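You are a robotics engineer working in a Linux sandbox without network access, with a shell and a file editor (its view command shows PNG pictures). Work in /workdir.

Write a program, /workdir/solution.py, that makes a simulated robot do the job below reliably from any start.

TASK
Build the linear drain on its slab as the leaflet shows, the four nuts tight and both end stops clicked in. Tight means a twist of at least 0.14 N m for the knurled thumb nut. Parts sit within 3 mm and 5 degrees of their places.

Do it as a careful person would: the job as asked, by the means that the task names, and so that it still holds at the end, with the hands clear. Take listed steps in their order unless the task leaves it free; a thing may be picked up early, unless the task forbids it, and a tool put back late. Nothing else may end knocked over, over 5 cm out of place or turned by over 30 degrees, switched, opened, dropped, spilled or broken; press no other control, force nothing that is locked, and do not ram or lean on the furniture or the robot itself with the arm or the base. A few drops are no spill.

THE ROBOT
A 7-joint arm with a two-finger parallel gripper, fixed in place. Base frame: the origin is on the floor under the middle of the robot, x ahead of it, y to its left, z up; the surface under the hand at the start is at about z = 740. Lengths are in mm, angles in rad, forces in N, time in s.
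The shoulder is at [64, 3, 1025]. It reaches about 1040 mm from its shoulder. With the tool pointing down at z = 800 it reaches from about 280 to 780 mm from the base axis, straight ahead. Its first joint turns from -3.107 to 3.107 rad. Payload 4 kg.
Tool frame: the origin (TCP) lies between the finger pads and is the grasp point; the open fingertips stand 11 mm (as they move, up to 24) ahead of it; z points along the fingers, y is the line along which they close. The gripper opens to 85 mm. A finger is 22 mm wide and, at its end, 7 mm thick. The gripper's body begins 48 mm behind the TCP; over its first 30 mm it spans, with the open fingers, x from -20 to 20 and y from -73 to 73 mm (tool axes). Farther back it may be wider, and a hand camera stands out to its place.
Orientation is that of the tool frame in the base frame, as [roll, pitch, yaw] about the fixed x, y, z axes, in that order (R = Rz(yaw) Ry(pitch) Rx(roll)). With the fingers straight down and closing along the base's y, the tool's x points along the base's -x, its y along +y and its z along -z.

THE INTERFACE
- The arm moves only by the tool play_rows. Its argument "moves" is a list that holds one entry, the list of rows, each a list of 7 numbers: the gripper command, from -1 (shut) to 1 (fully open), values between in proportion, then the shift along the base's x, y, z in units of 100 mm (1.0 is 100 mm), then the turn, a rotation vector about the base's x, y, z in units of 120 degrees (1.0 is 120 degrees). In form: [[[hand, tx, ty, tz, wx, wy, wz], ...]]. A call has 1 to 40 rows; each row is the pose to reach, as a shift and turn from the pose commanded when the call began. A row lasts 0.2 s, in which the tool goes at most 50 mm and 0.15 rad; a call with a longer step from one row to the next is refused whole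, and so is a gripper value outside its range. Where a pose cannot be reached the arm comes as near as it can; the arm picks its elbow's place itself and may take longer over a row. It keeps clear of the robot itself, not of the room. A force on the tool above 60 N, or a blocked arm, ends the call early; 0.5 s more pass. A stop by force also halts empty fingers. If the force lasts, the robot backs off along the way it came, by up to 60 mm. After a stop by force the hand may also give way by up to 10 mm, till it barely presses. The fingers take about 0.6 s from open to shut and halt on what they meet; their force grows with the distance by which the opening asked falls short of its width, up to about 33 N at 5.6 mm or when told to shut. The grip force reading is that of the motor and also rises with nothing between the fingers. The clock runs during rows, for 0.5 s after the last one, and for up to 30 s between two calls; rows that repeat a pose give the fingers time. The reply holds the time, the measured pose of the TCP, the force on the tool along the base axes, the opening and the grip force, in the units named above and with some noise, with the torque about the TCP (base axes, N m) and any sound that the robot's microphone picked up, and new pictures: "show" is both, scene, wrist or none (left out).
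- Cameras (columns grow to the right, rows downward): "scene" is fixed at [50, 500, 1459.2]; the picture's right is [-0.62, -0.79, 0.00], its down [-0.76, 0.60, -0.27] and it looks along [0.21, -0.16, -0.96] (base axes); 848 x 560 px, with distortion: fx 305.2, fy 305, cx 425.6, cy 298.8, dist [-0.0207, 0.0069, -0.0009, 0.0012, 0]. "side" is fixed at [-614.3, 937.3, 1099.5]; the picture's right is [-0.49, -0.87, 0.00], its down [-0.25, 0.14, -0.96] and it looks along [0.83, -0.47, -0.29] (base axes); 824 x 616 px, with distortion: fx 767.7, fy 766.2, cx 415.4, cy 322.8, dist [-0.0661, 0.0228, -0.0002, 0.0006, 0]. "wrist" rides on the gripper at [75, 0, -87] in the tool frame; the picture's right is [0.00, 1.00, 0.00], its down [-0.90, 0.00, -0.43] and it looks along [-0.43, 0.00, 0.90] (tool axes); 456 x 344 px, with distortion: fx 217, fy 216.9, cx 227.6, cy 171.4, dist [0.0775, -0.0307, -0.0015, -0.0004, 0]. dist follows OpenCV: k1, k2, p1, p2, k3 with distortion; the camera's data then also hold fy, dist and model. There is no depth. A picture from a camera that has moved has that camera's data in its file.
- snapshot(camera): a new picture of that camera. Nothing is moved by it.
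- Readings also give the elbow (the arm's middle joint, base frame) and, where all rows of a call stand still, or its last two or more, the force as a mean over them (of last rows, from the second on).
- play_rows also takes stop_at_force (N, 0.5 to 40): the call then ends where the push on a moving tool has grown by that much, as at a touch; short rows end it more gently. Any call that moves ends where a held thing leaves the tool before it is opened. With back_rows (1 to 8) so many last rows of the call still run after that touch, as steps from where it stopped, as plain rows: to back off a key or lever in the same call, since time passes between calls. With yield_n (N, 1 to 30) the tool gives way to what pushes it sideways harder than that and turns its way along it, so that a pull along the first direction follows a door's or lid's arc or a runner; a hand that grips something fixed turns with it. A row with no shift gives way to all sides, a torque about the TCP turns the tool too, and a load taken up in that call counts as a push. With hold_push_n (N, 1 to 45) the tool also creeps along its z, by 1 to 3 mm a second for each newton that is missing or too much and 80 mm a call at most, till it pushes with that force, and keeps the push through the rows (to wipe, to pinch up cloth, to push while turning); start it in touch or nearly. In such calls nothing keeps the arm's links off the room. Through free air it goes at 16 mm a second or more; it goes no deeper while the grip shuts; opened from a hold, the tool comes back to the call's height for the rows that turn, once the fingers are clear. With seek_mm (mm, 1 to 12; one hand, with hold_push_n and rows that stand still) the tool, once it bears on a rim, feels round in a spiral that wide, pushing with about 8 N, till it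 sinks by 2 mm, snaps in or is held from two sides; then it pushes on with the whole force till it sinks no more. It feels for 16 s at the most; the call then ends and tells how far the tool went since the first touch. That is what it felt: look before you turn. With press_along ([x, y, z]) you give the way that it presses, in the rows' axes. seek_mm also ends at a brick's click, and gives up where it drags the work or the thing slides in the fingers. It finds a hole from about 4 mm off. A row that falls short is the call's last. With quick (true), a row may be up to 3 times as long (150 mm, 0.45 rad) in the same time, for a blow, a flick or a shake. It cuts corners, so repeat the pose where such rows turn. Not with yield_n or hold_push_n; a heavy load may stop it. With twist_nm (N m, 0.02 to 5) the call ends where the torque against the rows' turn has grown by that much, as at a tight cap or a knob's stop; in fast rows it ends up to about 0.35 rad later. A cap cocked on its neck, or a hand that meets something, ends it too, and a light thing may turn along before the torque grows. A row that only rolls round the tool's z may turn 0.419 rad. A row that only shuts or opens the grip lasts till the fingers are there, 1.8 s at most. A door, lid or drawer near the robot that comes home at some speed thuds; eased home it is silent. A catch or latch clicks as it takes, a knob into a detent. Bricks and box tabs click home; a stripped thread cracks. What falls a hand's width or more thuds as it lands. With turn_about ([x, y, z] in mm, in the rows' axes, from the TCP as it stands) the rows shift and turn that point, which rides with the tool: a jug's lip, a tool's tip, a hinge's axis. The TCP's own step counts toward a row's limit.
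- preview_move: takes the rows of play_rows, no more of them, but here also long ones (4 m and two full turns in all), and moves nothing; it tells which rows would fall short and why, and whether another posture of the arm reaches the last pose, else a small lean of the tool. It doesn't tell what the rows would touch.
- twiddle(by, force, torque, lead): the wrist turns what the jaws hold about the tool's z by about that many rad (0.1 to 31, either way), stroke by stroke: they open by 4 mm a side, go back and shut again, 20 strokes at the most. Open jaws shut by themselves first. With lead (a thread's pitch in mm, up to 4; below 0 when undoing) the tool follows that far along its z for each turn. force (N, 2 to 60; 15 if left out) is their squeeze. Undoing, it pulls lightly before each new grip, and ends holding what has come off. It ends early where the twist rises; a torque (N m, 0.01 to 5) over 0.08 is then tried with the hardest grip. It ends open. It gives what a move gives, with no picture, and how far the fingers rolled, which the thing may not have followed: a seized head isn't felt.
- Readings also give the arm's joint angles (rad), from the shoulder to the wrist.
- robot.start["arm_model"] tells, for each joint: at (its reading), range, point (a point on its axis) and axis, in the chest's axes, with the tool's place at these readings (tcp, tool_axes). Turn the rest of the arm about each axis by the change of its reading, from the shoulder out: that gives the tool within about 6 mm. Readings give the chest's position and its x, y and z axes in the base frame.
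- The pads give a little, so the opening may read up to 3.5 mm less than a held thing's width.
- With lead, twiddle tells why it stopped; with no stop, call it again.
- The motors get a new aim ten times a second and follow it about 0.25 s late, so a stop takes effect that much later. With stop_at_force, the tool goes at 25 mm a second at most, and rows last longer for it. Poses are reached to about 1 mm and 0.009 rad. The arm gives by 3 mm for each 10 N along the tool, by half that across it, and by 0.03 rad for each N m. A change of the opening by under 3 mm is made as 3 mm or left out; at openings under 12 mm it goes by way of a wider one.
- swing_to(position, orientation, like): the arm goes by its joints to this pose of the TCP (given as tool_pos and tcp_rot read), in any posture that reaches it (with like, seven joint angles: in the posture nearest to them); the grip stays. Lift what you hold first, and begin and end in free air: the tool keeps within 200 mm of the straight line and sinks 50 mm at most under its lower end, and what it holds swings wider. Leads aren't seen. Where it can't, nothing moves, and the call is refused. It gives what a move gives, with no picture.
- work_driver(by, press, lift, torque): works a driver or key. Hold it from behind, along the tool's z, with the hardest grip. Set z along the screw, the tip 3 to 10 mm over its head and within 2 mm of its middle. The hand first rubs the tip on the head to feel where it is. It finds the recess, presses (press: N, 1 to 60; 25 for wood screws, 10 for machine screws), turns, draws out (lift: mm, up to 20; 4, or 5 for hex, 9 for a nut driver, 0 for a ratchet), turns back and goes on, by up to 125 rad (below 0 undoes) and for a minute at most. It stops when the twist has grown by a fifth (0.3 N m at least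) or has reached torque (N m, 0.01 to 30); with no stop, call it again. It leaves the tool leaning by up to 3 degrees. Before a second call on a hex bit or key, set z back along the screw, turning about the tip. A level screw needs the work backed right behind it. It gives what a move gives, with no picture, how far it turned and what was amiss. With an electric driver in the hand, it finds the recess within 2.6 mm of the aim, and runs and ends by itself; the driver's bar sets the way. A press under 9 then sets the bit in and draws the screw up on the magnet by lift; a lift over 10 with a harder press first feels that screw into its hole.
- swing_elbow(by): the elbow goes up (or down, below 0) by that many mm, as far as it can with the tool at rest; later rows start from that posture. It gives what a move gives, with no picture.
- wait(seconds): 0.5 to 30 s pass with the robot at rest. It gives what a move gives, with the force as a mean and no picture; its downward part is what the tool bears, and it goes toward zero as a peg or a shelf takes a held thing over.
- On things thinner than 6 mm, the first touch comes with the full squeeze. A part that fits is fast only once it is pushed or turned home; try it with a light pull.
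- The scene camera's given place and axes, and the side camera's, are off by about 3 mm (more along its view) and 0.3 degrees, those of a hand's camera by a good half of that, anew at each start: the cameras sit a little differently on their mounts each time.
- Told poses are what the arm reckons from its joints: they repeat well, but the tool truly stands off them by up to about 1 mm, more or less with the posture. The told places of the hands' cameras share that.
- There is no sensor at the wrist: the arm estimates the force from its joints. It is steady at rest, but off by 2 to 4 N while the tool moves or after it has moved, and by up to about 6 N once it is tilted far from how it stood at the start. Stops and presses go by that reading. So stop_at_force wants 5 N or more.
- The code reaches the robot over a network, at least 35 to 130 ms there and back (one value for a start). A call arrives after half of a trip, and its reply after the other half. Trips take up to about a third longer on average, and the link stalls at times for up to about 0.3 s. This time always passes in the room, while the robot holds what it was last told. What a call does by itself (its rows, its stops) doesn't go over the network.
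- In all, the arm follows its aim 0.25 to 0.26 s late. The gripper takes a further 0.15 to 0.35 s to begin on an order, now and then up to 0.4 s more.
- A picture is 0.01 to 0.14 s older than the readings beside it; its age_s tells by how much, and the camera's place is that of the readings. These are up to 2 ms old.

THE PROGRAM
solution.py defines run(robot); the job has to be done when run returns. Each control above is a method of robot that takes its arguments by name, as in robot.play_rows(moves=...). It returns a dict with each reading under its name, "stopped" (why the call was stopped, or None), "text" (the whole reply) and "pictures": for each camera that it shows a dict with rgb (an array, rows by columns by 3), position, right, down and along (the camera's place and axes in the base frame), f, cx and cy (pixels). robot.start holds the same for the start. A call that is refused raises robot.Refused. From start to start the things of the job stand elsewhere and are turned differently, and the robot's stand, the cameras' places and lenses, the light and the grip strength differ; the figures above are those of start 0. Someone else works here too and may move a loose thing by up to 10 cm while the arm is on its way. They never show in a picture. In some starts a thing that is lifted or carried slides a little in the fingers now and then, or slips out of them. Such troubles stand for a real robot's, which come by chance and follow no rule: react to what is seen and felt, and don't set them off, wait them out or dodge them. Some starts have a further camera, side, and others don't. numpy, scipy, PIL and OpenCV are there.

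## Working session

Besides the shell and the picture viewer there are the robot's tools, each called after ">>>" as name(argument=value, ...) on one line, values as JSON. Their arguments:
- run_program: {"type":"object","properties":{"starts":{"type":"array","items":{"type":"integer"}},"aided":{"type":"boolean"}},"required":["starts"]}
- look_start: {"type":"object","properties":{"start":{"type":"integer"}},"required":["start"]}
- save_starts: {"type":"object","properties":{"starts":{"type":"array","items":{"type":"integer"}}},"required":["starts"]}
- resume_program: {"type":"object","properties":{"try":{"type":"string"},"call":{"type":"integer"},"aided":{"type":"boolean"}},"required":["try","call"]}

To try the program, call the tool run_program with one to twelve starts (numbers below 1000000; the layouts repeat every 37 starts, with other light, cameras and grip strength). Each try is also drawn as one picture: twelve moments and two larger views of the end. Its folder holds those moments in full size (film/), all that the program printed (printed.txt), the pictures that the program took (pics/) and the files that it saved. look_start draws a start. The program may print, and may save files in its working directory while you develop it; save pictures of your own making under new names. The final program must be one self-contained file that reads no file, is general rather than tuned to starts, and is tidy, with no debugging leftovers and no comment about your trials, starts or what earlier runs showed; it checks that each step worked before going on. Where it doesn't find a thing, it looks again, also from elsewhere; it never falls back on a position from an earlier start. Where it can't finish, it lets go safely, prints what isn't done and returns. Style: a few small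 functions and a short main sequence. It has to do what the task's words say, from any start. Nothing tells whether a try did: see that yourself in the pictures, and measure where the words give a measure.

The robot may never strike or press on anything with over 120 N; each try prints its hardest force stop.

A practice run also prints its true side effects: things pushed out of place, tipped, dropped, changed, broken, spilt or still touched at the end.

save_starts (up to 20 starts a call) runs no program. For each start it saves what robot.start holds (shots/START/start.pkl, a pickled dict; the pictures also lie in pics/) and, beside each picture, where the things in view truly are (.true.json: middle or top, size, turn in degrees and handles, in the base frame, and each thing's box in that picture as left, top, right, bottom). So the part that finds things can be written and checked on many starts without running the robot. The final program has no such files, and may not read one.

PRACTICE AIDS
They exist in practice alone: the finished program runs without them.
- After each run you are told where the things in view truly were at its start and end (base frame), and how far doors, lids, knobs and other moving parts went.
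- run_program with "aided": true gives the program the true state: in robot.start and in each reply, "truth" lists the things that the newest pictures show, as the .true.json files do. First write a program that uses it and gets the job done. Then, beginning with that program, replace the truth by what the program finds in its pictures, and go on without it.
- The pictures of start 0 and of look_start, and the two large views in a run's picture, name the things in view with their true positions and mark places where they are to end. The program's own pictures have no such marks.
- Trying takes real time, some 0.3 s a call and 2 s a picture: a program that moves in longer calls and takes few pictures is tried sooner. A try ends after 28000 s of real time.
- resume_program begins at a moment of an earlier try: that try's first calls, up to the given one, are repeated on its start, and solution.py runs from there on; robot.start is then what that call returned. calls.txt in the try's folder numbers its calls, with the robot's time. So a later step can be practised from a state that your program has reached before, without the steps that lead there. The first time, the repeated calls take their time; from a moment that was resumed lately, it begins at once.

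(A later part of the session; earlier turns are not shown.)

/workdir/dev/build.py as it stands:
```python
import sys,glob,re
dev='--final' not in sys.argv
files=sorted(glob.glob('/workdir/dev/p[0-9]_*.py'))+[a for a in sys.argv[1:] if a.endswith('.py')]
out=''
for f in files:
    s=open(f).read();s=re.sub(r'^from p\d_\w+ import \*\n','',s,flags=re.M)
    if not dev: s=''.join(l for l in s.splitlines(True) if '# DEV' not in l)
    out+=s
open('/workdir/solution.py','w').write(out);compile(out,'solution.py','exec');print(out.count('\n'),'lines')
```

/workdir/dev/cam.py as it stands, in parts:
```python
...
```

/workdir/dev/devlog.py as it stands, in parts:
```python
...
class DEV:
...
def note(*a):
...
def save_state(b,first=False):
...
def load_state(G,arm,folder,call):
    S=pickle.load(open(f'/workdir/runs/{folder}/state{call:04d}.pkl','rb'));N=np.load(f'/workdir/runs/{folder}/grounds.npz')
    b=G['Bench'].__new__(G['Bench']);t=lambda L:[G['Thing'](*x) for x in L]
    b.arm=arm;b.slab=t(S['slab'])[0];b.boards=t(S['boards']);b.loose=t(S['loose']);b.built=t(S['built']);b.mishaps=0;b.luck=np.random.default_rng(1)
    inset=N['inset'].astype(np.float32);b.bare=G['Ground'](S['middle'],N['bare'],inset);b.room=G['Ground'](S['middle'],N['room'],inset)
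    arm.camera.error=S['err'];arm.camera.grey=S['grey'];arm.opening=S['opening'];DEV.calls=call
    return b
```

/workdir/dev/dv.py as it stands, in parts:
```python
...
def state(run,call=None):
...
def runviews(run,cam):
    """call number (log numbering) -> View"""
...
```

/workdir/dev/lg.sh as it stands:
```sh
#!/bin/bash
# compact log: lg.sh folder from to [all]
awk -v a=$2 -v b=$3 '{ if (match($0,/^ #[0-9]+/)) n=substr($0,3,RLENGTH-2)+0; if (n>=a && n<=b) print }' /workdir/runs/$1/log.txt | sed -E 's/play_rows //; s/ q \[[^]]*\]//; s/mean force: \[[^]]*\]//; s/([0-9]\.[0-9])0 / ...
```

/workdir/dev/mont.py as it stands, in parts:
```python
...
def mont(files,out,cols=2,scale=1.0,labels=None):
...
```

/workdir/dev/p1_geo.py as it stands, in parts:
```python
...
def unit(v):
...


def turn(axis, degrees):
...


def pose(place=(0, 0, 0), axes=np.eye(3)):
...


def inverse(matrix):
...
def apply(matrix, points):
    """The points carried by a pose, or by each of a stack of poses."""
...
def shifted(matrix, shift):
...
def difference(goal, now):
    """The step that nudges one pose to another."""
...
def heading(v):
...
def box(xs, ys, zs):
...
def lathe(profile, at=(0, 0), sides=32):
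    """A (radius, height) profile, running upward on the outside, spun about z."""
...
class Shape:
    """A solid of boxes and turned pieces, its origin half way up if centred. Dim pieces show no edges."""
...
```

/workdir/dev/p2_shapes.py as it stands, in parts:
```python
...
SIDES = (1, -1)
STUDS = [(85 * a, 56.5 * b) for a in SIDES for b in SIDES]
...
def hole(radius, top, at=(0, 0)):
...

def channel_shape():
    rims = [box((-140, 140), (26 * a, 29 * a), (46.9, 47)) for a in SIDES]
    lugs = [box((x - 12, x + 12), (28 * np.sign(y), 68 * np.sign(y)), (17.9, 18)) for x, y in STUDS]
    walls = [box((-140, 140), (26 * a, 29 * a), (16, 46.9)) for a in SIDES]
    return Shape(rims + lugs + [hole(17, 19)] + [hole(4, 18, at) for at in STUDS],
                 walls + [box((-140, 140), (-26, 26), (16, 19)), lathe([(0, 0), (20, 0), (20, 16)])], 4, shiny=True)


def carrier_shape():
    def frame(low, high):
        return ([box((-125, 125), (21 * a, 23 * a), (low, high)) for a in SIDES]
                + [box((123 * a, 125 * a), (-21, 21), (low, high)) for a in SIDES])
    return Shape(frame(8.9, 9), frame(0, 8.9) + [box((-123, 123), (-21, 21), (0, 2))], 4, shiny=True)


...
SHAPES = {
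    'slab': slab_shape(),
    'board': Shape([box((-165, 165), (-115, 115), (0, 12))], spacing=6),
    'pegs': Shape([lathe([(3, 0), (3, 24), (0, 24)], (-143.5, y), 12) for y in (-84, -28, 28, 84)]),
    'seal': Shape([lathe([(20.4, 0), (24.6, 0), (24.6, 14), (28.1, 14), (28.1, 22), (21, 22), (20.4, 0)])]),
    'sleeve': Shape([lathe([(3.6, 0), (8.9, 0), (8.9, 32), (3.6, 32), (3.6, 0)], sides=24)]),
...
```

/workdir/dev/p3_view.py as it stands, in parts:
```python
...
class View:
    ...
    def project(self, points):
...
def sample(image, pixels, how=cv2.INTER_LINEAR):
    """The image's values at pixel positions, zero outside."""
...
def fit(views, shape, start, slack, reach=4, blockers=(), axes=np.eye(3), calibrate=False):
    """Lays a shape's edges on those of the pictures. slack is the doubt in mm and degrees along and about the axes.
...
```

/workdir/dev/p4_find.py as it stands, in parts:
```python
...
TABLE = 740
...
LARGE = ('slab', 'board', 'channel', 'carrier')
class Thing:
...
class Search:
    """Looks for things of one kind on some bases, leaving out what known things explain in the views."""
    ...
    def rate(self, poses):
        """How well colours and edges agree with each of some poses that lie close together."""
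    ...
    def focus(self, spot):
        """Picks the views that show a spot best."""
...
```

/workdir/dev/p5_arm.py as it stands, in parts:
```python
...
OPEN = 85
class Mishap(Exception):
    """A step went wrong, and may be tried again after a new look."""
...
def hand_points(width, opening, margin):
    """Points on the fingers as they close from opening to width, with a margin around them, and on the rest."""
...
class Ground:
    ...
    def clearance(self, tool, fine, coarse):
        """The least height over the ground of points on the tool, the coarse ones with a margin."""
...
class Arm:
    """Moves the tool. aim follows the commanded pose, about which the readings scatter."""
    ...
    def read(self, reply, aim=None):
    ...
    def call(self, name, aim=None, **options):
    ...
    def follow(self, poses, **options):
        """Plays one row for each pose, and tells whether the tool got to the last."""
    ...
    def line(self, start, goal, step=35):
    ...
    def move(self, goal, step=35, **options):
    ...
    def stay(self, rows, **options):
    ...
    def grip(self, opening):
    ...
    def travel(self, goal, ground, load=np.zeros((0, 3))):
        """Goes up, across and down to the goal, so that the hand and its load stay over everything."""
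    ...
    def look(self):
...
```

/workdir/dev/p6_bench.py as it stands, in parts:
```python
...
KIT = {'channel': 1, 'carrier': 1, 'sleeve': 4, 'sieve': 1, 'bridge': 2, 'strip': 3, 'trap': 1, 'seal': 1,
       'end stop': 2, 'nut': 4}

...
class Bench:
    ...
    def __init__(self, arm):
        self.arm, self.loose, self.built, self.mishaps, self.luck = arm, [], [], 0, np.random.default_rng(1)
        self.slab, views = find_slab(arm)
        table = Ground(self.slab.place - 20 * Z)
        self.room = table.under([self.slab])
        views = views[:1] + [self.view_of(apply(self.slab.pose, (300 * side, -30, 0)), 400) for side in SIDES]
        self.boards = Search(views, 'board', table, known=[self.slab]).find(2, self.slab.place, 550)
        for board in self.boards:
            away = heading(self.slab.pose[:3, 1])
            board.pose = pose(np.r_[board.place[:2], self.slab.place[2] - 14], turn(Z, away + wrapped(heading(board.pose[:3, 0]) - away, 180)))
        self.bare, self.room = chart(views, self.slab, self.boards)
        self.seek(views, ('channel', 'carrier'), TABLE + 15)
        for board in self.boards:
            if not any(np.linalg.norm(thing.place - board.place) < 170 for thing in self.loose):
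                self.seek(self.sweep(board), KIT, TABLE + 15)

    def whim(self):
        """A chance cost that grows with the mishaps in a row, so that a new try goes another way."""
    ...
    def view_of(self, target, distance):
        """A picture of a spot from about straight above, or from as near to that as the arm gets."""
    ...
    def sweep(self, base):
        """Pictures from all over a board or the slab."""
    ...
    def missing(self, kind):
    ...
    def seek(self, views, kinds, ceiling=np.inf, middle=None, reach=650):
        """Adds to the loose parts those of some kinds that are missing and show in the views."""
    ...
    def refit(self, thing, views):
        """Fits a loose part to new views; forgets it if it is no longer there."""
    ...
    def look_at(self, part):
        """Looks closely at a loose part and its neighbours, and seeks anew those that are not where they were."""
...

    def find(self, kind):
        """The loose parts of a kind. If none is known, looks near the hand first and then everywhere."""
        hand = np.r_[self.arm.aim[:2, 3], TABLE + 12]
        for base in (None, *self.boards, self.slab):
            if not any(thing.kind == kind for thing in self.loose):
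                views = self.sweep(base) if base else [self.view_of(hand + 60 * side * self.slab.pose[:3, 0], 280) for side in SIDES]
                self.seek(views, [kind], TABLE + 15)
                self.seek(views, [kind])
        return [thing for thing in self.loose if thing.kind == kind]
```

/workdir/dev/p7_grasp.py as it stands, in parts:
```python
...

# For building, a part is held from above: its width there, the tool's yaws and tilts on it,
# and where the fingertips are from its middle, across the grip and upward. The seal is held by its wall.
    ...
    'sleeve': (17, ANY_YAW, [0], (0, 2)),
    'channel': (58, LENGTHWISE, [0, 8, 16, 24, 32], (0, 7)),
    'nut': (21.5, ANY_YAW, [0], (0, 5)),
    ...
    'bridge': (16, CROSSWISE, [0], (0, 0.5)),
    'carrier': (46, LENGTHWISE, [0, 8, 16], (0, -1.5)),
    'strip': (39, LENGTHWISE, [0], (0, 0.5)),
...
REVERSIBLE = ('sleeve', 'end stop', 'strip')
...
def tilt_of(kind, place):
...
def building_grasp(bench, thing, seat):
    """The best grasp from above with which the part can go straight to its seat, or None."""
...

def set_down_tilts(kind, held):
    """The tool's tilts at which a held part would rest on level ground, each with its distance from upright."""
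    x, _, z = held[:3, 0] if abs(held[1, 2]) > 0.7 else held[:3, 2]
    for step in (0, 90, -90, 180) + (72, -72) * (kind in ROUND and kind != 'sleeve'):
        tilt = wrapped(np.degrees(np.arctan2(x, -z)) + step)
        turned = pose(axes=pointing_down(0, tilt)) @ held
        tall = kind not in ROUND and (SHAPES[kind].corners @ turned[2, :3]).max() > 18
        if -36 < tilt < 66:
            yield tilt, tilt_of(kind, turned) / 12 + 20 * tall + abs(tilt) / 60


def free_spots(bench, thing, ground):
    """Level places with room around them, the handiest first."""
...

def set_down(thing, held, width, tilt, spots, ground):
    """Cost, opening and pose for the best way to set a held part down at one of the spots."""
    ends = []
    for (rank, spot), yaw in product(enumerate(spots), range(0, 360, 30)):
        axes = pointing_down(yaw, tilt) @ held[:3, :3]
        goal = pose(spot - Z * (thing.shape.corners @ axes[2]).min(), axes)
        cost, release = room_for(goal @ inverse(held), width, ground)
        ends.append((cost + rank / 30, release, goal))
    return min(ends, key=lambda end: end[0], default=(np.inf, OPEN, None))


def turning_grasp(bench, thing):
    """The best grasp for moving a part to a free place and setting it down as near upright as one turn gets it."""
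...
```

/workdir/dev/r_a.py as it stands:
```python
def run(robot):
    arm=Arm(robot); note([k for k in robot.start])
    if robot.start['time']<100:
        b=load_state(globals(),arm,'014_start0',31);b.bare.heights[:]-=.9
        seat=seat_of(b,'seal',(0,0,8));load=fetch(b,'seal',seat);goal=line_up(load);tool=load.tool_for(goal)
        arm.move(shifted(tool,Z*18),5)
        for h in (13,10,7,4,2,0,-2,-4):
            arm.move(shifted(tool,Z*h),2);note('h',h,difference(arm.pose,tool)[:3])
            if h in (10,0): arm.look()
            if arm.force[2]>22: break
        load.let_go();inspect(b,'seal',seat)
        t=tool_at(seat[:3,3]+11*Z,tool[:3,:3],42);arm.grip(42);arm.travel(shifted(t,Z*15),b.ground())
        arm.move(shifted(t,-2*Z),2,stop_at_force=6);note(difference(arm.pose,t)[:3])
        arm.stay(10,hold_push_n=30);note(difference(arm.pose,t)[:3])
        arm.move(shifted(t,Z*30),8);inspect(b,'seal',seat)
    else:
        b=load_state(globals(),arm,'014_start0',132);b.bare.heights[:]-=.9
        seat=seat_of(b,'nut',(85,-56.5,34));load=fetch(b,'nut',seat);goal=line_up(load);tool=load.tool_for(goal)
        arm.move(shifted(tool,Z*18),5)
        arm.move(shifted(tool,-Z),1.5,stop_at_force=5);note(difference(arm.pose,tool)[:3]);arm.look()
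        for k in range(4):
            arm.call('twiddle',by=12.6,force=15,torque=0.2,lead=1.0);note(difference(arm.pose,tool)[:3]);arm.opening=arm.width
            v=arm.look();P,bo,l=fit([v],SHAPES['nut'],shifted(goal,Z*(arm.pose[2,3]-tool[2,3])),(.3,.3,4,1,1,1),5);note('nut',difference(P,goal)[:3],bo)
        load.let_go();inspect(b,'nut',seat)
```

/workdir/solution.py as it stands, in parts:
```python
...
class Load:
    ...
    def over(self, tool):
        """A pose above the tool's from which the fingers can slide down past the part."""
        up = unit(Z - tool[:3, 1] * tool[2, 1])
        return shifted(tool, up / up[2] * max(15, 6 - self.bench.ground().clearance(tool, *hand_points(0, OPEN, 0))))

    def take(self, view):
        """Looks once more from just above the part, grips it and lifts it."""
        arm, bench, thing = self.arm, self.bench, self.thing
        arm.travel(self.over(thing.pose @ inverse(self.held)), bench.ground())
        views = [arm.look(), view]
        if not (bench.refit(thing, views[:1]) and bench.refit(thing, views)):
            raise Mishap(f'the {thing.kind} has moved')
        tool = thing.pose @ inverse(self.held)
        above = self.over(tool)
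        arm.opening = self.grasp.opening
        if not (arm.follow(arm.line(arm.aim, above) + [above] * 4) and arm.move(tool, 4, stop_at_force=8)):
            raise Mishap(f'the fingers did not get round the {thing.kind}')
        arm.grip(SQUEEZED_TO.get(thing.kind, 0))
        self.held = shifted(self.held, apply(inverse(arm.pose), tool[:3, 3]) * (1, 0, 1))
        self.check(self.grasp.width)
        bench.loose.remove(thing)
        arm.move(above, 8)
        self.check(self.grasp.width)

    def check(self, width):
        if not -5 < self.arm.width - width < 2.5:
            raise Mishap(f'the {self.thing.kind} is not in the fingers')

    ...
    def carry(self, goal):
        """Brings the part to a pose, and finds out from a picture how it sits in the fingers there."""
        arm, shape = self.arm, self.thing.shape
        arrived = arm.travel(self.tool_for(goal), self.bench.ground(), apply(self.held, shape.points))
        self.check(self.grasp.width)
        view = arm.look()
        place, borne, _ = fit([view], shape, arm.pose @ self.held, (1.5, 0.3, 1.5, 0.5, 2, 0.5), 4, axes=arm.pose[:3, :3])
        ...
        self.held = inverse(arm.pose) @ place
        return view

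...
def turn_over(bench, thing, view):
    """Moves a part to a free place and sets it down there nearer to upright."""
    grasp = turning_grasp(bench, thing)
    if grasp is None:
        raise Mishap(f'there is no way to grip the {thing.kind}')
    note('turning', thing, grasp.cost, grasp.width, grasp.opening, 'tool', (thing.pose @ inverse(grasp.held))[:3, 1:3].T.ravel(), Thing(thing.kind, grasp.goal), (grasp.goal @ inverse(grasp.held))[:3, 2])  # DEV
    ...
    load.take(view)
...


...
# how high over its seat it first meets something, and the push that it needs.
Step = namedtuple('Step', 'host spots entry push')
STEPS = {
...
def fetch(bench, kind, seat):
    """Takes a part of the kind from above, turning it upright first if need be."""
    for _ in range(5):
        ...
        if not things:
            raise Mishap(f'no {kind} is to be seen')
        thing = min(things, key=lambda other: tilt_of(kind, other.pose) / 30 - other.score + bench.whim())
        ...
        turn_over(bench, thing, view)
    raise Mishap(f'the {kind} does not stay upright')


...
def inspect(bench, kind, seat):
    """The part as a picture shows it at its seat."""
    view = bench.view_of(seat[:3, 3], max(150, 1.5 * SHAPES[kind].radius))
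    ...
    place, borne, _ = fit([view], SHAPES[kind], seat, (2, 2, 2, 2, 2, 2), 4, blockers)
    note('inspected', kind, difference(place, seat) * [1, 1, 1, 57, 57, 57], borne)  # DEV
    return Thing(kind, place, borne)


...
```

View /workdir/dev/m1.png

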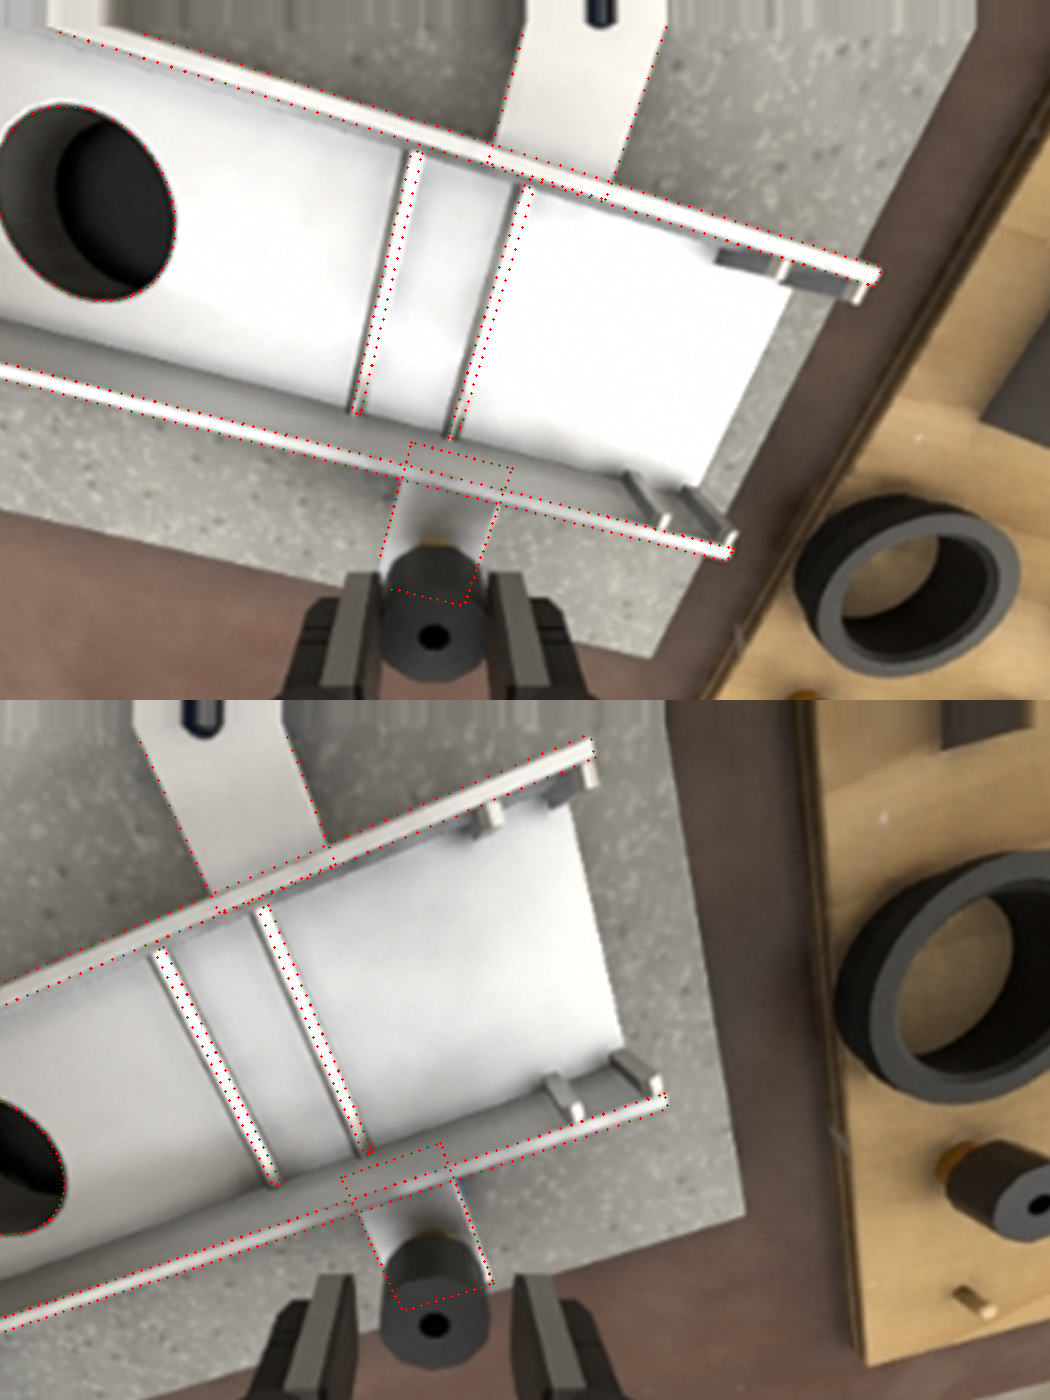

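```bash
cd /workdir/dev; python3 - <<'E'
def sub(f,a,b):
    s=open(f).read();assert a in s,(f,a);open(f,'w').write(s.replace(a,b))
s=open('p2_shapes.py').read();a=s.index('def channel_shape');b=s.index('def carrier_shape')
s=s[:a]+'''def channel_shape():
    rims = [box((-140, 140), (26 * a, 29 * a), (46.9, 47)) for a in SIDES]
    lugs = [box((x - 12, x + 12), (28 * np.sign(y), 68 * np.sign(y)), (22.9, 23)) for x, y in STUDS]
    walls = [box((-140, 140), (26 * a, 29 * a), (20, 46.9)) for a in SIDES]
    return Shape(rims + lugs + [hole(17, 23)] + [hole(4, 23, at) for at in STUDS],
                 walls + [box((-140, 140), (-26, 26), (20, 23)), lathe([(0, 0), (20, 0), (20, 20)])], 4, shiny=True)


'''+s[b:]
open('p2_shapes.py','w').write(s)
E
cat > t12.py <<'E'
from dv import *
from p6_bench import *
S=state('014_start0',132);V=runviews('016_start0',S['cam']);V0=runviews('014_start0',S['cam']);print(list(V))
W=[V0[132]]+[V[k] for k in (142,145,147,153,157)]
slab=S['slab'].pose;C=SHAPES['channel']
for w in W:
    P,b,l=fit([w],C,slab@pose((-1,-1,35.5)),(2,2,2,.2,.2,.5),4);Q,b2,l2=fit([w],SHAPES['slab'],slab,(2,2,1,.1,.1,.3),3,[(C,P)])
    print(apply(inverse(slab),P[:3,3]),round(b,2),round(l),' slab',apply(inverse(slab),Q[:3,3]),round(b2,2),round(l2))
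P,b,l=fit(W,C,slab@pose((-1,-1,35.5)),(2,2,2,.01,.01,.5),4);print(apply(inverse(slab),P[:3,3]),b)
# orthophotos at rim height and rib height
ims=[]
for w,z,x0 in ((V[145],23.5,100),(V[153],23.5,100),(V[145],2,50),(V[153],2,50),(V0[132],2,50),(V0[132],2,-95)):
    xs=np.arange(x0,x0+45,.1);ys=np.arange(32,-32,-.1);G=np.dstack([*np.meshgrid(xs,ys),np.full((len(ys),len(xs)),z)])
    im=sample(w.rgb,w.project(apply(P,G)),cv2.INTER_CUBIC).clip(0,255).astype(np.uint8)[:,:,::-1].copy()
    for x in range(x0,x0+45,5): cv2.line(im,((x-x0)*10,300),((x-x0)*10,340),(0,0,255),1);cv2.putText(im,str(x),((x-x0)*10,355),0,.4,(255,0,0))
    ims.append(im)
mont(ims,'m1.png',3)
E
python3 t12.py
```

```text
[134, 136, 142, 145, 147, 149, 151, 153, 157]
[-0.45 -1.08 35.62] 0.76 2240  slab [0.1  0.03 0.08] 0.8 839
[-0.6  -1.47 37.01] 0.63 1369  slab [-0.16 -0.3   0.24] 0.68 472
[-0.48 -1.33 37.17] 0.59 1229  slab [ 0.04 -0.39  0.11] 0.7 410
[ 0.08 -1.76 36.11] 0.59 602  slab [ 0.24 -0.5   0.52] 0.59 893
[-0.12 -1.62 36.21] 0.62 1487  slab [ 0.14 -0.3   0.29] 0.61 477
[-0.66 -1.63 35.61] 0.65 754  slab [-0.16 -0.61  0.35] 0.78 576
[-0.44 -1.39 35.71] 0.5946492148538551
```

View /workdir/dev/m1.png

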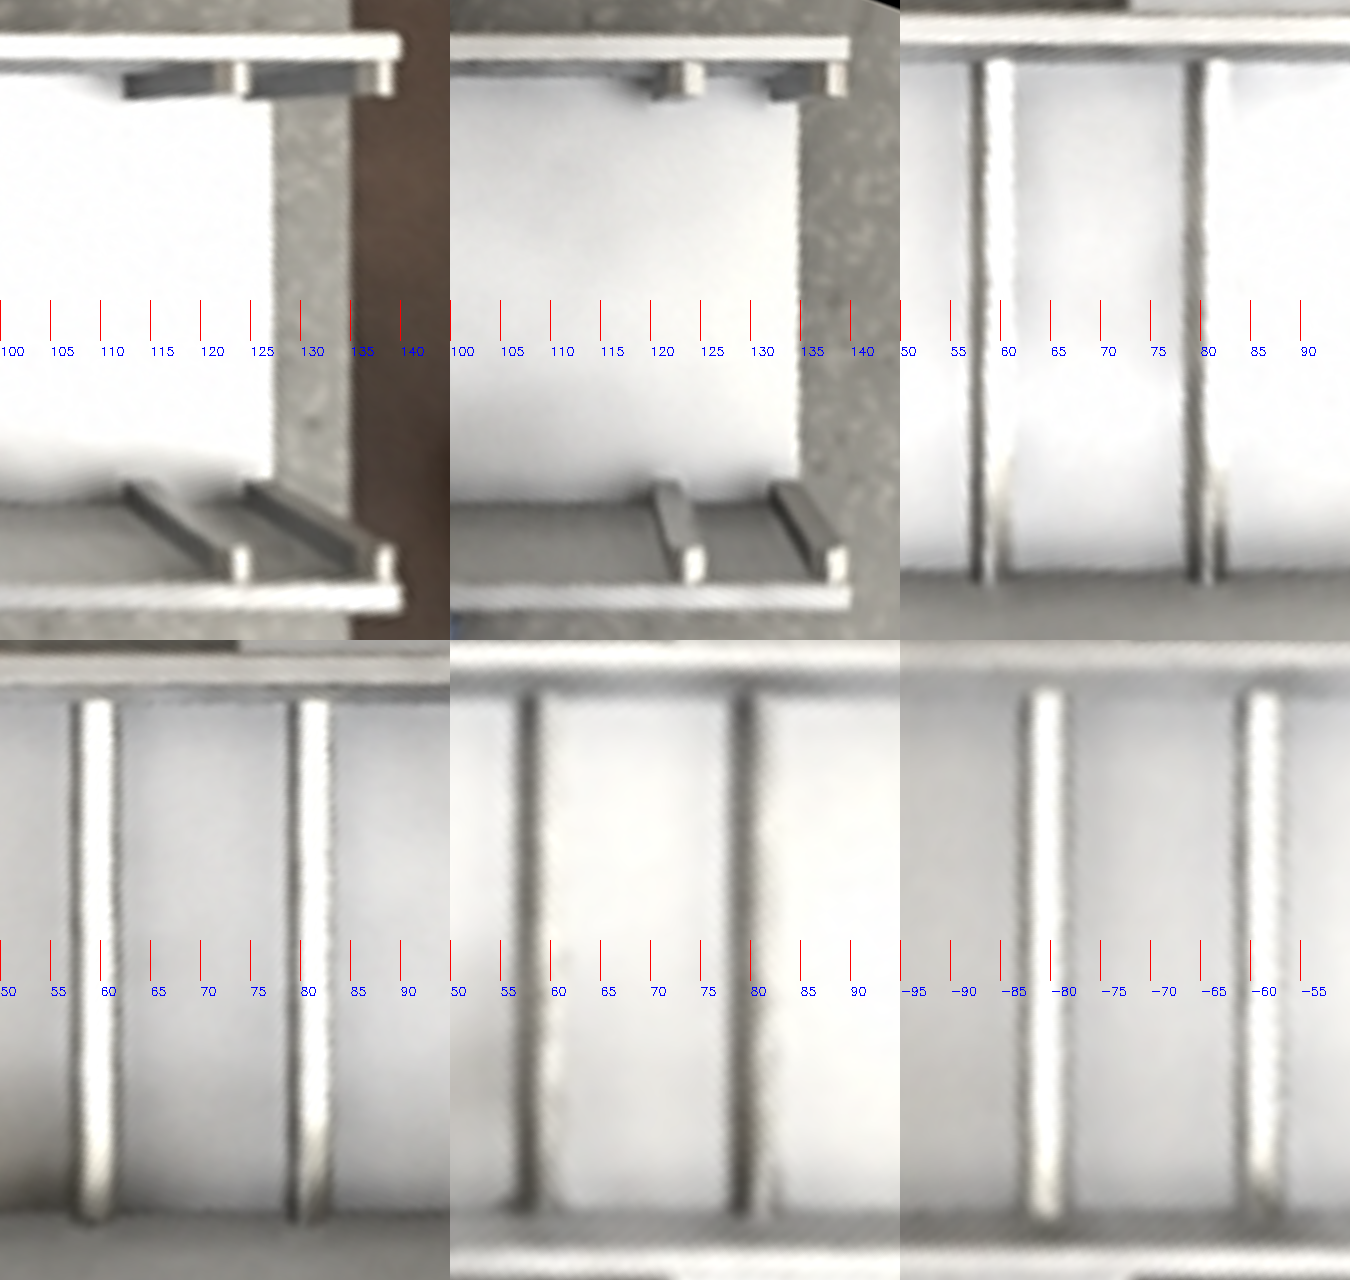

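```bash
cd /workdir/dev
cat > p8_hand.py <<'E'
from p7_grasp import *


# ---------------------------------------------------------------- taking, carrying and letting go

class Load:
    """A part and the hand's hold on it."""

    def __init__(self, bench, thing, grasp):
        self.bench, self.arm, self.thing, self.grasp, self.held = bench, bench.arm, thing, grasp, grasp.held

    def tool_for(self, place):
        return place @ inverse(self.held)

    def over(self, tool):
        """A pose above the tool's from which the fingers can slide down past the part."""
        up = unit(Z - tool[:3, 1] * tool[2, 1])
        return shifted(tool, up / up[2] * max(15, 6 - self.bench.ground().clearance(tool, *hand_points(0, OPEN, 0))))

    def in_hand(self):
        return self.arm.opening == 0 and max(self.grasp.width - 5, 3) < self.arm.width < self.grasp.width + 3.5

    def check(self):
        if not self.in_hand():
            raise Mishap(f'the {self.thing.kind} is not in the fingers')

    def take(self, view):
        """Looks once more from just above the part, grips it and lifts it."""
        arm, bench, thing = self.arm, self.bench, self.thing
        arm.travel(self.over(self.tool_for(thing.pose)), bench.ground())
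        views = [arm.look(), view]
        if not (bench.refit(thing, views[:1]) and bench.refit(thing, views)):
            raise Mishap(f'the {thing.kind} has moved')
        tool = self.tool_for(thing.pose)
        above, arm.opening, bench.load = self.over(tool), self.grasp.opening, self
        if not (arm.follow(arm.line(arm.aim, above) + [above] * 4) and arm.move(tool, 4, stop_at_force=8)):
            raise Mishap(f'the fingers did not get round the {thing.kind}')
        arm.grip(0)
        self.held = shifted(self.held, apply(inverse(arm.pose), tool[:3, 3]) * (1, 0, 1))
        self.check()
        bench.loose.remove(thing)
        arm.move(above, 8)
        self.check()

    def carry(self, place):
        """Brings the part to a pose, and finds out from a picture how it sits in the fingers there."""
        arm, shape = self.arm, self.thing.shape
        arrived = arm.travel(self.tool_for(place), self.bench.ground(), apply(self.held, shape.points))
        self.check()
        if not arrived:
            raise Mishap(f'the arm did not get there with the {self.thing.kind}')
        view = arm.look()
        place, borne, _ = fit([view], shape, arm.pose @ self.held, (1.5, 0.2, 1.5, 0.3, 2, 0.3), 4, axes=arm.pose[:3, :3])
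        note('held', self.thing.kind, difference(inverse(arm.pose) @ place, self.held) * [1, 1, 1, 57, 57, 57], borne)  # DEV
        self.held = inverse(arm.pose) @ place
        return view

    def let_go(self, opening):
        self.arm.grip(opening)
        self.bench.load = None
        self.arm.move(shifted(self.arm.aim, Z * 30), 8)

    def set_down(self, place, opening):
        self.carry(shifted(place, Z * 10))
        self.arm.move(self.tool_for(place), 2, stop_at_force=6)
        self.let_go(opening)
        self.bench.loose.append(Thing(self.thing.kind, place))

    def put_aside(self):
        """Frees the hand after a mishap."""
        arm, ground = self.arm, self.bench.ground()
        if self.in_hand() and self.thing not in self.bench.loose:
            tilts = [tilt for tilt, _ in sorted(resting_tilts(self.thing.kind, self.held), key=lambda entry: entry[1])] + [0]
            spots = free_spots(self.bench, Thing(self.thing.kind, arm.pose @ self.held), ground)[:60:3]
            cost, opening, place = landing(self.thing, self.held, self.grasp.width, tilts[0], spots, ground)
            if cost < np.inf:
                return self.set_down(place, opening)
        self.let_go(max(self.grasp.opening, arm.width + 4))


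def turn_over(bench, thing, view):
    """Moves a part to a free place and sets it down there nearer to upright."""
    grasp = turning_grasp(bench, thing)
    if grasp is None:
        raise Mishap(f'there is no way to grip the {thing.kind}')
    note('turning', thing, grasp.cost, grasp.width, grasp.opening, 'tool', (thing.pose @ inverse(grasp.held))[:3, 1:3].T.ravel(), Thing(thing.kind, grasp.goal), (grasp.goal @ inverse(grasp.held))[:3, 2])  # DEV
    load = Load(bench, thing, grasp)
    load.take(view)
    load.set_down(grasp.goal, grasp.release)


def fetch(bench, kind, seat):
    """Takes a part of the kind from above, turning it upright first if need be."""
    for _ in range(4):
        things = bench.find(kind)
        if not things:
            raise Mishap(f'no {kind} is to be seen')
        thing = min(things, key=lambda other: tilt_of(kind, other.pose) / 30 - other.place[2] / 20 + 3 * bench.whim())
        view = bench.look_at(thing)
        if kind in REVERSIBLE and thing.pose[2, 2] < 0:
            thing.pose = thing.pose @ pose(axes=turn(X, 180))
        grasp = building_grasp(bench, thing, seat)
        if grasp:
            note('building', thing, grasp.cost, grasp.opening, grasp.release, heading((thing.pose @ inverse(grasp.held))[:3, 0]), heading((grasp.goal @ inverse(grasp.held))[:3, 0]))  # DEV
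            load = Load(bench, thing, grasp)
            load.take(view)
            return load
        turn_over(bench, thing, view)
    raise Mishap(f'the {kind} does not stay upright')
E
cat > p9_job.py <<'E'
from p8_hand import *


# ---------------------------------------------------------------- the job

# For each kind, in the leaflet's order: what it is built on, where its underside sits on that,
# how high over its seat it first meets something, and the push that it is given.
Step = namedtuple('Step', 'host spots entry push')
STEPS = {
    'seal': Step('slab', [(0, 0, 8)], 14, 12),
    'sleeve': Step('slab', [(x, y, 0) for x, y in STUDS], 48, 0),
    'channel': Step('slab', [(0, 0, 12)], 18, 15),
    'nut': Step('slab', [(x, y, 35) for x, y in STUDS], 13, 0),
    'end stop': Step('channel', [(131 * side, 0, -0.5) for side in SIDES], 24, 32),
    'trap': Step('channel', [(0, 0, -17.5)], 17, 15),
    'sieve': Step('channel', [(0, 0, -6.1)], 16, 0),
    'bridge': Step('channel', [(70 * side, 0, -0.5) for side in SIDES], 24, 0),
    'carrier': Step('channel', [(0, 0, 23)], 9, 0),
    'strip': Step('carrier', [(x, 0, -2.5) for x in (0, 81, -81)], 7, 0),
}
THREAD, TWIST = 7, 0.22


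def host_of(bench, kind):
    return next(thing for thing in [bench.slab, *bench.built] if thing.kind == STEPS[kind].host)


def line_up(load):
    """Holds the part just over its seat, and returns the seat as the picture from there shows it."""
    bench, kind = load.bench, load.thing.kind
    host, goal = host_of(bench, kind), load.grasp.goal
    view = load.carry(shifted(goal, Z * (STEPS[kind].entry + 7)))
    blockers = [(thing.shape, thing.pose) for thing in [*bench.built, Thing(kind, view.tool @ load.held)] if thing is not host]
    seen, borne, length = fit([view], host.shape, host.pose, (1, 1, 0.3, 0.05, 0.05, 0.2), 3, blockers)
    note('host', difference(seen, host.pose) * [1, 1, 1, 57, 57, 57], borne, length)  # DEV
    return seen @ inverse(host.pose) @ goal


def lower(load, goal):
    """Lets the part down into its seat, feeling for the way if it catches. Tells whether it got there."""
    arm, kind = load.arm, load.thing.kind
    step, tool = STEPS[kind], load.tool_for(goal)
    home = tool[2, 3] + 2.5 + THREAD * (kind == 'nut')
    arm.move(shifted(tool, Z * (step.entry + 4)), 5)
    arm.move(shifted(tool, -Z), 2, stop_at_force=6)
    note('lowered', difference(arm.pose, tool)[:3])  # DEV
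    if load.in_hand() and arm.pose[2, 3] > home + 4 * (kind == 'end stop'):
        arm.stay(10, hold_push_n=max(step.push, 9), seek_mm=3, press_along=[0, 0, -1])
        note('sought', difference(arm.pose, tool)[:3])  # DEV
    if load.in_hand() and step.push and arm.pose[2, 3] < home + 8:
        arm.stay(8, hold_push_n=step.push, press_along=[0, 0, -1])
        note('pushed', difference(arm.pose, tool)[:3])  # DEV
    load.check()
    return arm.pose[2, 3] < home


def tighten(arm):
    """Screws down the nut between the fingers until it takes the twist."""
    for _ in range(4):
        arm.call('twiddle', by=25, force=15, torque=TWIST, lead=1.0)
        arm.opening = arm.width
        if 'rose to the torque' in arm.reply['text']:
            return
    raise Mishap('a nut does not get tight')


def inspect(bench, kind, seat):
    """The part as a picture shows it at its seat."""
    view = bench.view_of(seat[:3, 3], max(150, 1.5 * SHAPES[kind].radius))
    blockers = [(thing.shape, thing.pose) for thing in [bench.slab, *bench.built]]
    place, borne, _ = fit([view], SHAPES[kind], seat, (2, 2, 0.3, 0.2, 0.2, 2), 4, blockers)
    search = Search([view], kind, bench.bare)  # DEV
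    search.focus(seat[:3, 3])  # DEV
    note('inspected', kind, difference(place, seat) * [1, 1, 1, 57, 57, 57], borne, 'rate', search.rate(place[None])[0])  # DEV
    return Thing(kind, place, borne)


def install(bench, kind, seat):
    load = fetch(bench, kind, seat)
    if not any(lower(load, line_up(load)) for _ in range(3)):
        raise Mishap(f'the {kind} does not go into its seat')
    if kind == 'nut':
        tighten(bench.arm)
    load.let_go(load.grasp.release)
    bench.loose.append(Thing(kind, seat))
    seen = inspect(bench, kind, seat)
    bench.built.append(bench.loose.pop())
    if kind in LARGE:
        bench.built[-1].pose = seen.pose


def build(bench, kind, spot):
    """Builds one part in, trying again after mishaps."""
    seat = host_of(bench, kind).pose @ pose(spot + Z * SHAPES[kind].half[2])
    for bench.mishaps in range(8):
        try:
            if bench.load:
                bench.load.put_aside()
            if bench.mishaps and bench.missing(kind):
                bench.look_round(kind)
            return install(bench, kind, seat)
        except Mishap as trouble:
            note('MISHAP', trouble)  # DEV
            last = trouble
    raise last
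E
python3 - <<'E'
def sub(f,a,b):
    s=open(f).read();assert a in s,(f,a);open(f,'w').write(s.replace(a,b))
sub('p7_grasp.py','set_down_tilts','resting_tilts');sub('p7_grasp.py','set_down(','landing(')
sub('p7_grasp.py',"(0, 7)),","(0, 9)),");sub('p7_grasp.py',"(0, -1.5)),","(0, -2.5)),")
sub('p6_bench.py',"self.arm, self.loose, self.built, self.mishaps, self.luck = arm, [], [], 0, np.random.default_rng(1)","self.arm, self.loose, self.built, self.load = arm, [], [], None\n        self.mishaps, self.luck = 0, np.random.default_rng(1)")
s=open('p6_bench.py').read();a=s.index('    def find(self, kind)')
s=s[:a]+'''    def look_round(self, kind):
        """Seeks a lost part around the hand."""
        hand = np.r_[self.arm.aim[:2, 3], TABLE + 12]
        self.seek([self.view_of(hand + 50 * side * self.slab.pose[:3, 0], 260) for side in SIDES], [kind], middle=hand, reach=260)

    def find(self, kind):
        """The loose parts of a kind; if none is known, they are sought all over the bench."""
        for base in (*self.boards, self.slab):
            if not any(thing.kind == kind for thing in self.loose):
                self.seek(self.sweep(base), [kind], np.inf if base is self.slab else TABLE + 15)
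        return [thing for thing in self.loose if thing.kind == kind]
'''
open('p6_bench.py','w').write(s)
sub('devlog.py',"b.mishaps=0;","b.mishaps=0;b.load=None;")
E
cat > r_a.py <<'E'

def run(robot):
    arm=Arm(robot)
    b=load_state(globals(),arm,'014_start0',132);b.bare.heights[:]-=.9;b.built[-1].pose=shifted(b.built[-1].pose,-4*Z+b.slab.pose[:3,:3]@(-.4,-1.2,0))
    for kind in list(STEPS)[4:]:
        for spot in STEPS[kind].spots:
            build(b,kind,spot); save_state(b)
E
python3 build.py r_a.py
```

```text
1228 lines
```

>>> resume_program(try="014_start0", call=132)

```text
start 0: the program crashed; ended at 593 s after 116 calls; force stops 0; side effects: none; picture: runs/017_start0/film.png
truly, at the start (base frame, mm): outlet seal middle [312.0, 330.0, 763.0], turned 62.0 degrees; height sleeve middle [231.0, 237.0, 768.0], turned 31.0 degrees; height sleeve middle [282.0, 209.0, 768.0], turned -45.0 degrees; height sleeve middle [305.0, 170.0, 768.0], turned -62.0 degrees; height sleeve middle [368.0, 113.0, 768.0], turned 87.0 degrees; drain channel middle [-81.0, 747.0, 779.0], turned 43.0 degrees; support bridge middle [451.0, 298.0, 766.0], turned -45.0 degrees; support bridge middle [520.0, 234.0, 760.0], turned 90.0 degrees; odour trap middle [382.0, 269.0, 765.0], turned -45.0 degrees; hair sieve middle [435.0, 216.0, 767.0], turned -45.0 degrees; tile carrier middle [2.0, 659.0, 756.0], turned 43.0 degrees; stone strip middle [435.0, 428.0, 758.0], turned 45.0 degrees; stone strip middle [488.0, 375.0, 758.0], turned 45.0 degrees; stone strip middle [549.0, 299.0, 758.0], turned -38.0 degrees; knurled thumb nut middle [276.0, 282.0, 766.0], turned -45.0 degrees; knurled thumb nut middle [334.0, 236.0, 763.0], turned 11.0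 degrees
truly, at the end (base frame, mm): outlet seal middle [313.0, 330.0, 763.0], turned 59.0 degrees; height sleeve middle [84.0, 542.0, 776.0], turned 68.0 degrees; height sleeve middle [285.0, 503.0, 776.0], turned -27.0 degrees; height sleeve middle [164.0, 622.0, 776.0], turned -14.0 degrees; height sleeve middle [205.0, 422.0, 776.0], turned 135.0 degrees; drain channel middle [185.0, 523.0, 795.0], turned 135.0 degrees; support bridge middle [235.0, 474.0, 809.0], turned -45.0 degrees; support bridge middle [136.0, 573.0, 809.0], turned 135.0 degrees; odour trap middle [186.0, 523.0, 790.0], turned -38.0 degrees; hair sieve middle [186.0, 523.0, 803.0], turned -16.0 degrees; tile carrier middle [2.0, 659.0, 756.0], turned 43.0 degrees; stone strip middle [435.0, 428.0, 758.0], turned 45.0 degrees; stone strip middle [488.0, 375.0, 758.0], turned 45.0 degrees; stone strip middle [549.0, 299.0, 758.0], turned -38.0 degrees; knurled thumb nut middle [277.0, 282.0, 766.0], turned -45.0 degrees; knurled thumb nut middle [334.0, 236.0, 763.0], turned 11.0 degrees
Traceback (most recent call last):
  File "solution.py", line 1228, in run
    build(b,kind,spot); save_state(b)
    ~~~~~^^^^^^^^^^^^^
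  File "solution.py", line 1221, in build
    raise last
  File "solution.py", line 1217, in build
    return install(bench, kind, seat)
  File "solution.py", line 1195, in install
    load = fetch(bench, kind, seat)
  File "solution.py", line 1116, in fetch
    turn_over(bench, thing, view)
    ~~~~~~~~~^^^^^^^^^^^^^^^^^^^^
  File "solution.py", line 1093, in turn_over
    raise Mishap(f'there is no way to grip the {thing.kind}')
<run_path>.Mishap: there is no way to grip the carrier
```

```bash
cd /workdir/dev; ./lg.sh 017_start0 0 600 | grep -v -E '^refit' | grep -E -v '^ #[0-9]+ t' | cut -c1-260
```

```text
building <end stop [372.2 375.4 765.5] z[0.09 0.12 0.99] x135.3 s0.94> 0.04 24 24 45.09 45.21
 #138 {'stop_at_force': 8} t377.1 [375.3 378.3 792.6] F [-0.4 1. 1.5] w 24.5 g 0.0 
held end stop [0.59 0.15 -0.3 0.03 -0.01 0.15] 0.41
host [-0.42 -0.72 0.01 0. -0.01 0.02] 0.73 1246.25
 #144 {'stop_at_force': 6} t386.2 [276. 428.9 855.9] F [-2.1 1.2 1.5] w 9.9 g 32.8 stopped in row 7: the force on the tool changed by as much as was asked STOP
lowered [-0.24 0.01 19.45]
 #145 {'hold_push_n': 32, 'seek_mm': 3, 'press_along': [0, 0, -1]} t395.9 [282.7 425.6 829.2] F [-10.1 9.9 4.9] w 9.9 g 32.1  | the tool went since the first touch: [6.8, -3.3, -26.4] | stopped in row 10: it sank and bears again, or is held from two sides; the
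sought [6.46 -3.29 -7.25]
 #146 {'hold_push_n': 32, 'press_along': [0, 0, -1]} t398.1 [283.4 425.6 818.2] F [-9.1 0.9 29.2] w 11.5 g 32.7  | heard: snap 
pushed [7.16 -3.29 -18.25]
inspected end stop [1.77 -0.97 0.02 0. 0. -0.15] 0.61 rate 1.19
STATE 150 built 7 loose 13 cpu 2
building <end stop [412.2 336.9 767.1] z[0. -0. 1.] x135.2 s0.90> 0.07 24 24 45.18 45.21
 #156 {'stop_at_force': 8} t416.1 [411.8 336.4 793.8] F [-2.4 2.6 1.5] w 23.9 g 0.0 
held end stop [-0.09 0.13 -0.78 0.04 -0.08 0.12] 0.63
host [3.05 -0.81 0.14 -0.01 -0. -0.08] 0.75 1260.91
 #162 {'stop_at_force': 6} t428.8 [94.1 614. 838.3] F [-2.8 2.2 1.1] w 9.9 g 33.4 stopped in row 15: the force on the tool changed by as much as was asked STOP
lowered [-0.28 0.03 2.14]
 #163 {'hold_push_n': 32, 'press_along': [0, 0, -1]} t431.0 [91. 618.7 828.3] F [-7.1 3. 27.3] w 12.1 g 33.1  
pushed [-3.38 4.73 -7.86]
inspected end stop [1.23 0.19 0.02 -0. 0. 0.21] 0.58 rate 1.03
STATE 167 built 8 loose 12 cpu 3
found nut [193.61 204.69 755.1] 0.41 <nut [191.4 198.6 750.9] z[0.85 -0.38 0.36] x-23.7 s0.35>
found nut [204.11 194.19 755.1] 0.39 <nut [198.2 192. 751.] z[0.85 -0.35 0.39] x-20.0 s0.33>
found nut [302.11 351.69 755.1] 0.36 <nut [312.8 357.8 765.8] z[0.03 -0.92 -0.4] x92.6 s0.48>
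found nut [270.61 281.69 767.1] 0.35 <nut [277.1 280.8 765.1] z[-0. 0. 1.] x-25.8 s0.94>
building <trap [382.6 267.7 764.6] z[-0. 0. 1.] x66.3 s1.00> 0.06 57 57 36.26 45.21
 #173 {'stop_at_force': 8} t453.8 [382.1 267.3 791.9] F [-1.4 1.6 0.6] w 57.4 g 0.0 
held trap [-0.57 0.15 0.04 0.06 0.09 -0.] 0.46
host [1.93 0.32 0.15 0.01 -0. -0.05] 0.72 1472.98
 #179 {'stop_at_force': 6} t465.7 [185.8 522.3 817.1] F [-2.4 2.5 1.2] w 43.7 g 32.4 
lowered [-0.13 -0.23 -1.18]
 #180 {'hold_push_n': 15, 'press_along': [0, 0, -1]} t467.9 [185.8 522.7 816.8] F [-3. -1.8 15.4] w 43.7 g 32.3  
pushed [-0.13 0.17 -1.48]
inspected trap [3.06 0.85 -0.03 0. 0.01 -0.02] 0.38 rate 1.07
STATE 184 built 9 loose 11 cpu 5
building <sieve [435.7 214.9 766.1] z[0. -0. 1.] x31.4 s0.86> 0.03 26 26 31.41 60.21
 #190 {'stop_at_force': 8} t487.3 [435.6 214.7 795.1] F [-2.1 2.2 0.2] w 26.0 g 0.0 
held sieve [-0.43 0.05 0.33 0.02 0.61 0.] 0.39
host [2.12 0.44 -0.11 0. 0.01 -0.01] 0.74 1778.61
 #196 {'stop_at_force': 6} t498.9 [186.7 523.1 831.9] F [-2.4 2.6 1.1] w 11.5 g 33.2 
lowered [0.22 -0.07 -1.15]
inspected sieve [2.36 -0.07 -0.06 -0.01 0.01 0.01] 0.43 rate 1.38
STATE 200 built 10 loose 10 cpu 7
building <bridge [452. 297.2 764.8] z[0. 0. 1.] x135.3 s0.93> 0.05 30 30 45.34 45.21
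 #206 {'stop_at_force': 8} t517.4 [452.4 297.8 789.3] F [-1.1 2.1 1.7] w 30.4 g 0.0 
held bridge [-1.03 0.06 0.96 0.02 -0.74 0.05] 0.50
host [1.8 0.19 -0.2 -0. -0. 0.02] 0.75 1491.58
 #212 {'stop_at_force': 6} t529.4 [235.9 473.9 832.6] F [-1.5 2.3 1.8] w 16.1 g 33.1 
lowered [-0.33 0.2 -0.6]
inspected bridge [-0.69 -0.31 -0.02 0. 0. 0.01] 0.47 rate 1.14
STATE 216 built 11 loose 9 cpu 7
building <bridge [520.7 233. 759.3] z[0.28 0. 0.96] x90.6 s0.96> 0.11 30 30 0.6 45.21
 #222 {'stop_at_force': 8} t549.1 [526.9 232.6 780.5] F [-2.4 1.2 0.8] w 30.1 g 0.1 
held bridge [-0. 0.01 0.27 0.01 2.75 0.] 0.52
host [2.27 0.8 0.07 0. -0.02 0.06] 0.77 1474.23
 #228 {'stop_at_force': 6} t562.4 [137.6 573. 830.5] F [-2.1 2.2 0.7] w 16.1 g 33.1 
lowered [0.15 0.02 -1.47]
inspected bridge [0.54 -0.81 -0.03 -0. 0. 0.09] 0.65 rate 1.27
STATE 232 built 12 loose 8 cpu 8
MISHAP there is no way to grip the carrier
MISHAP there is no way to grip the carrier
MISHAP there is no way to grip the carrier
MISHAP there is no way to grip the carrier
MISHAP there is no way to grip the carrier
MISHAP there is no way to grip the carrier
MISHAP there is no way to grip the carrier
MISHAP there is no way to grip the carrier
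```

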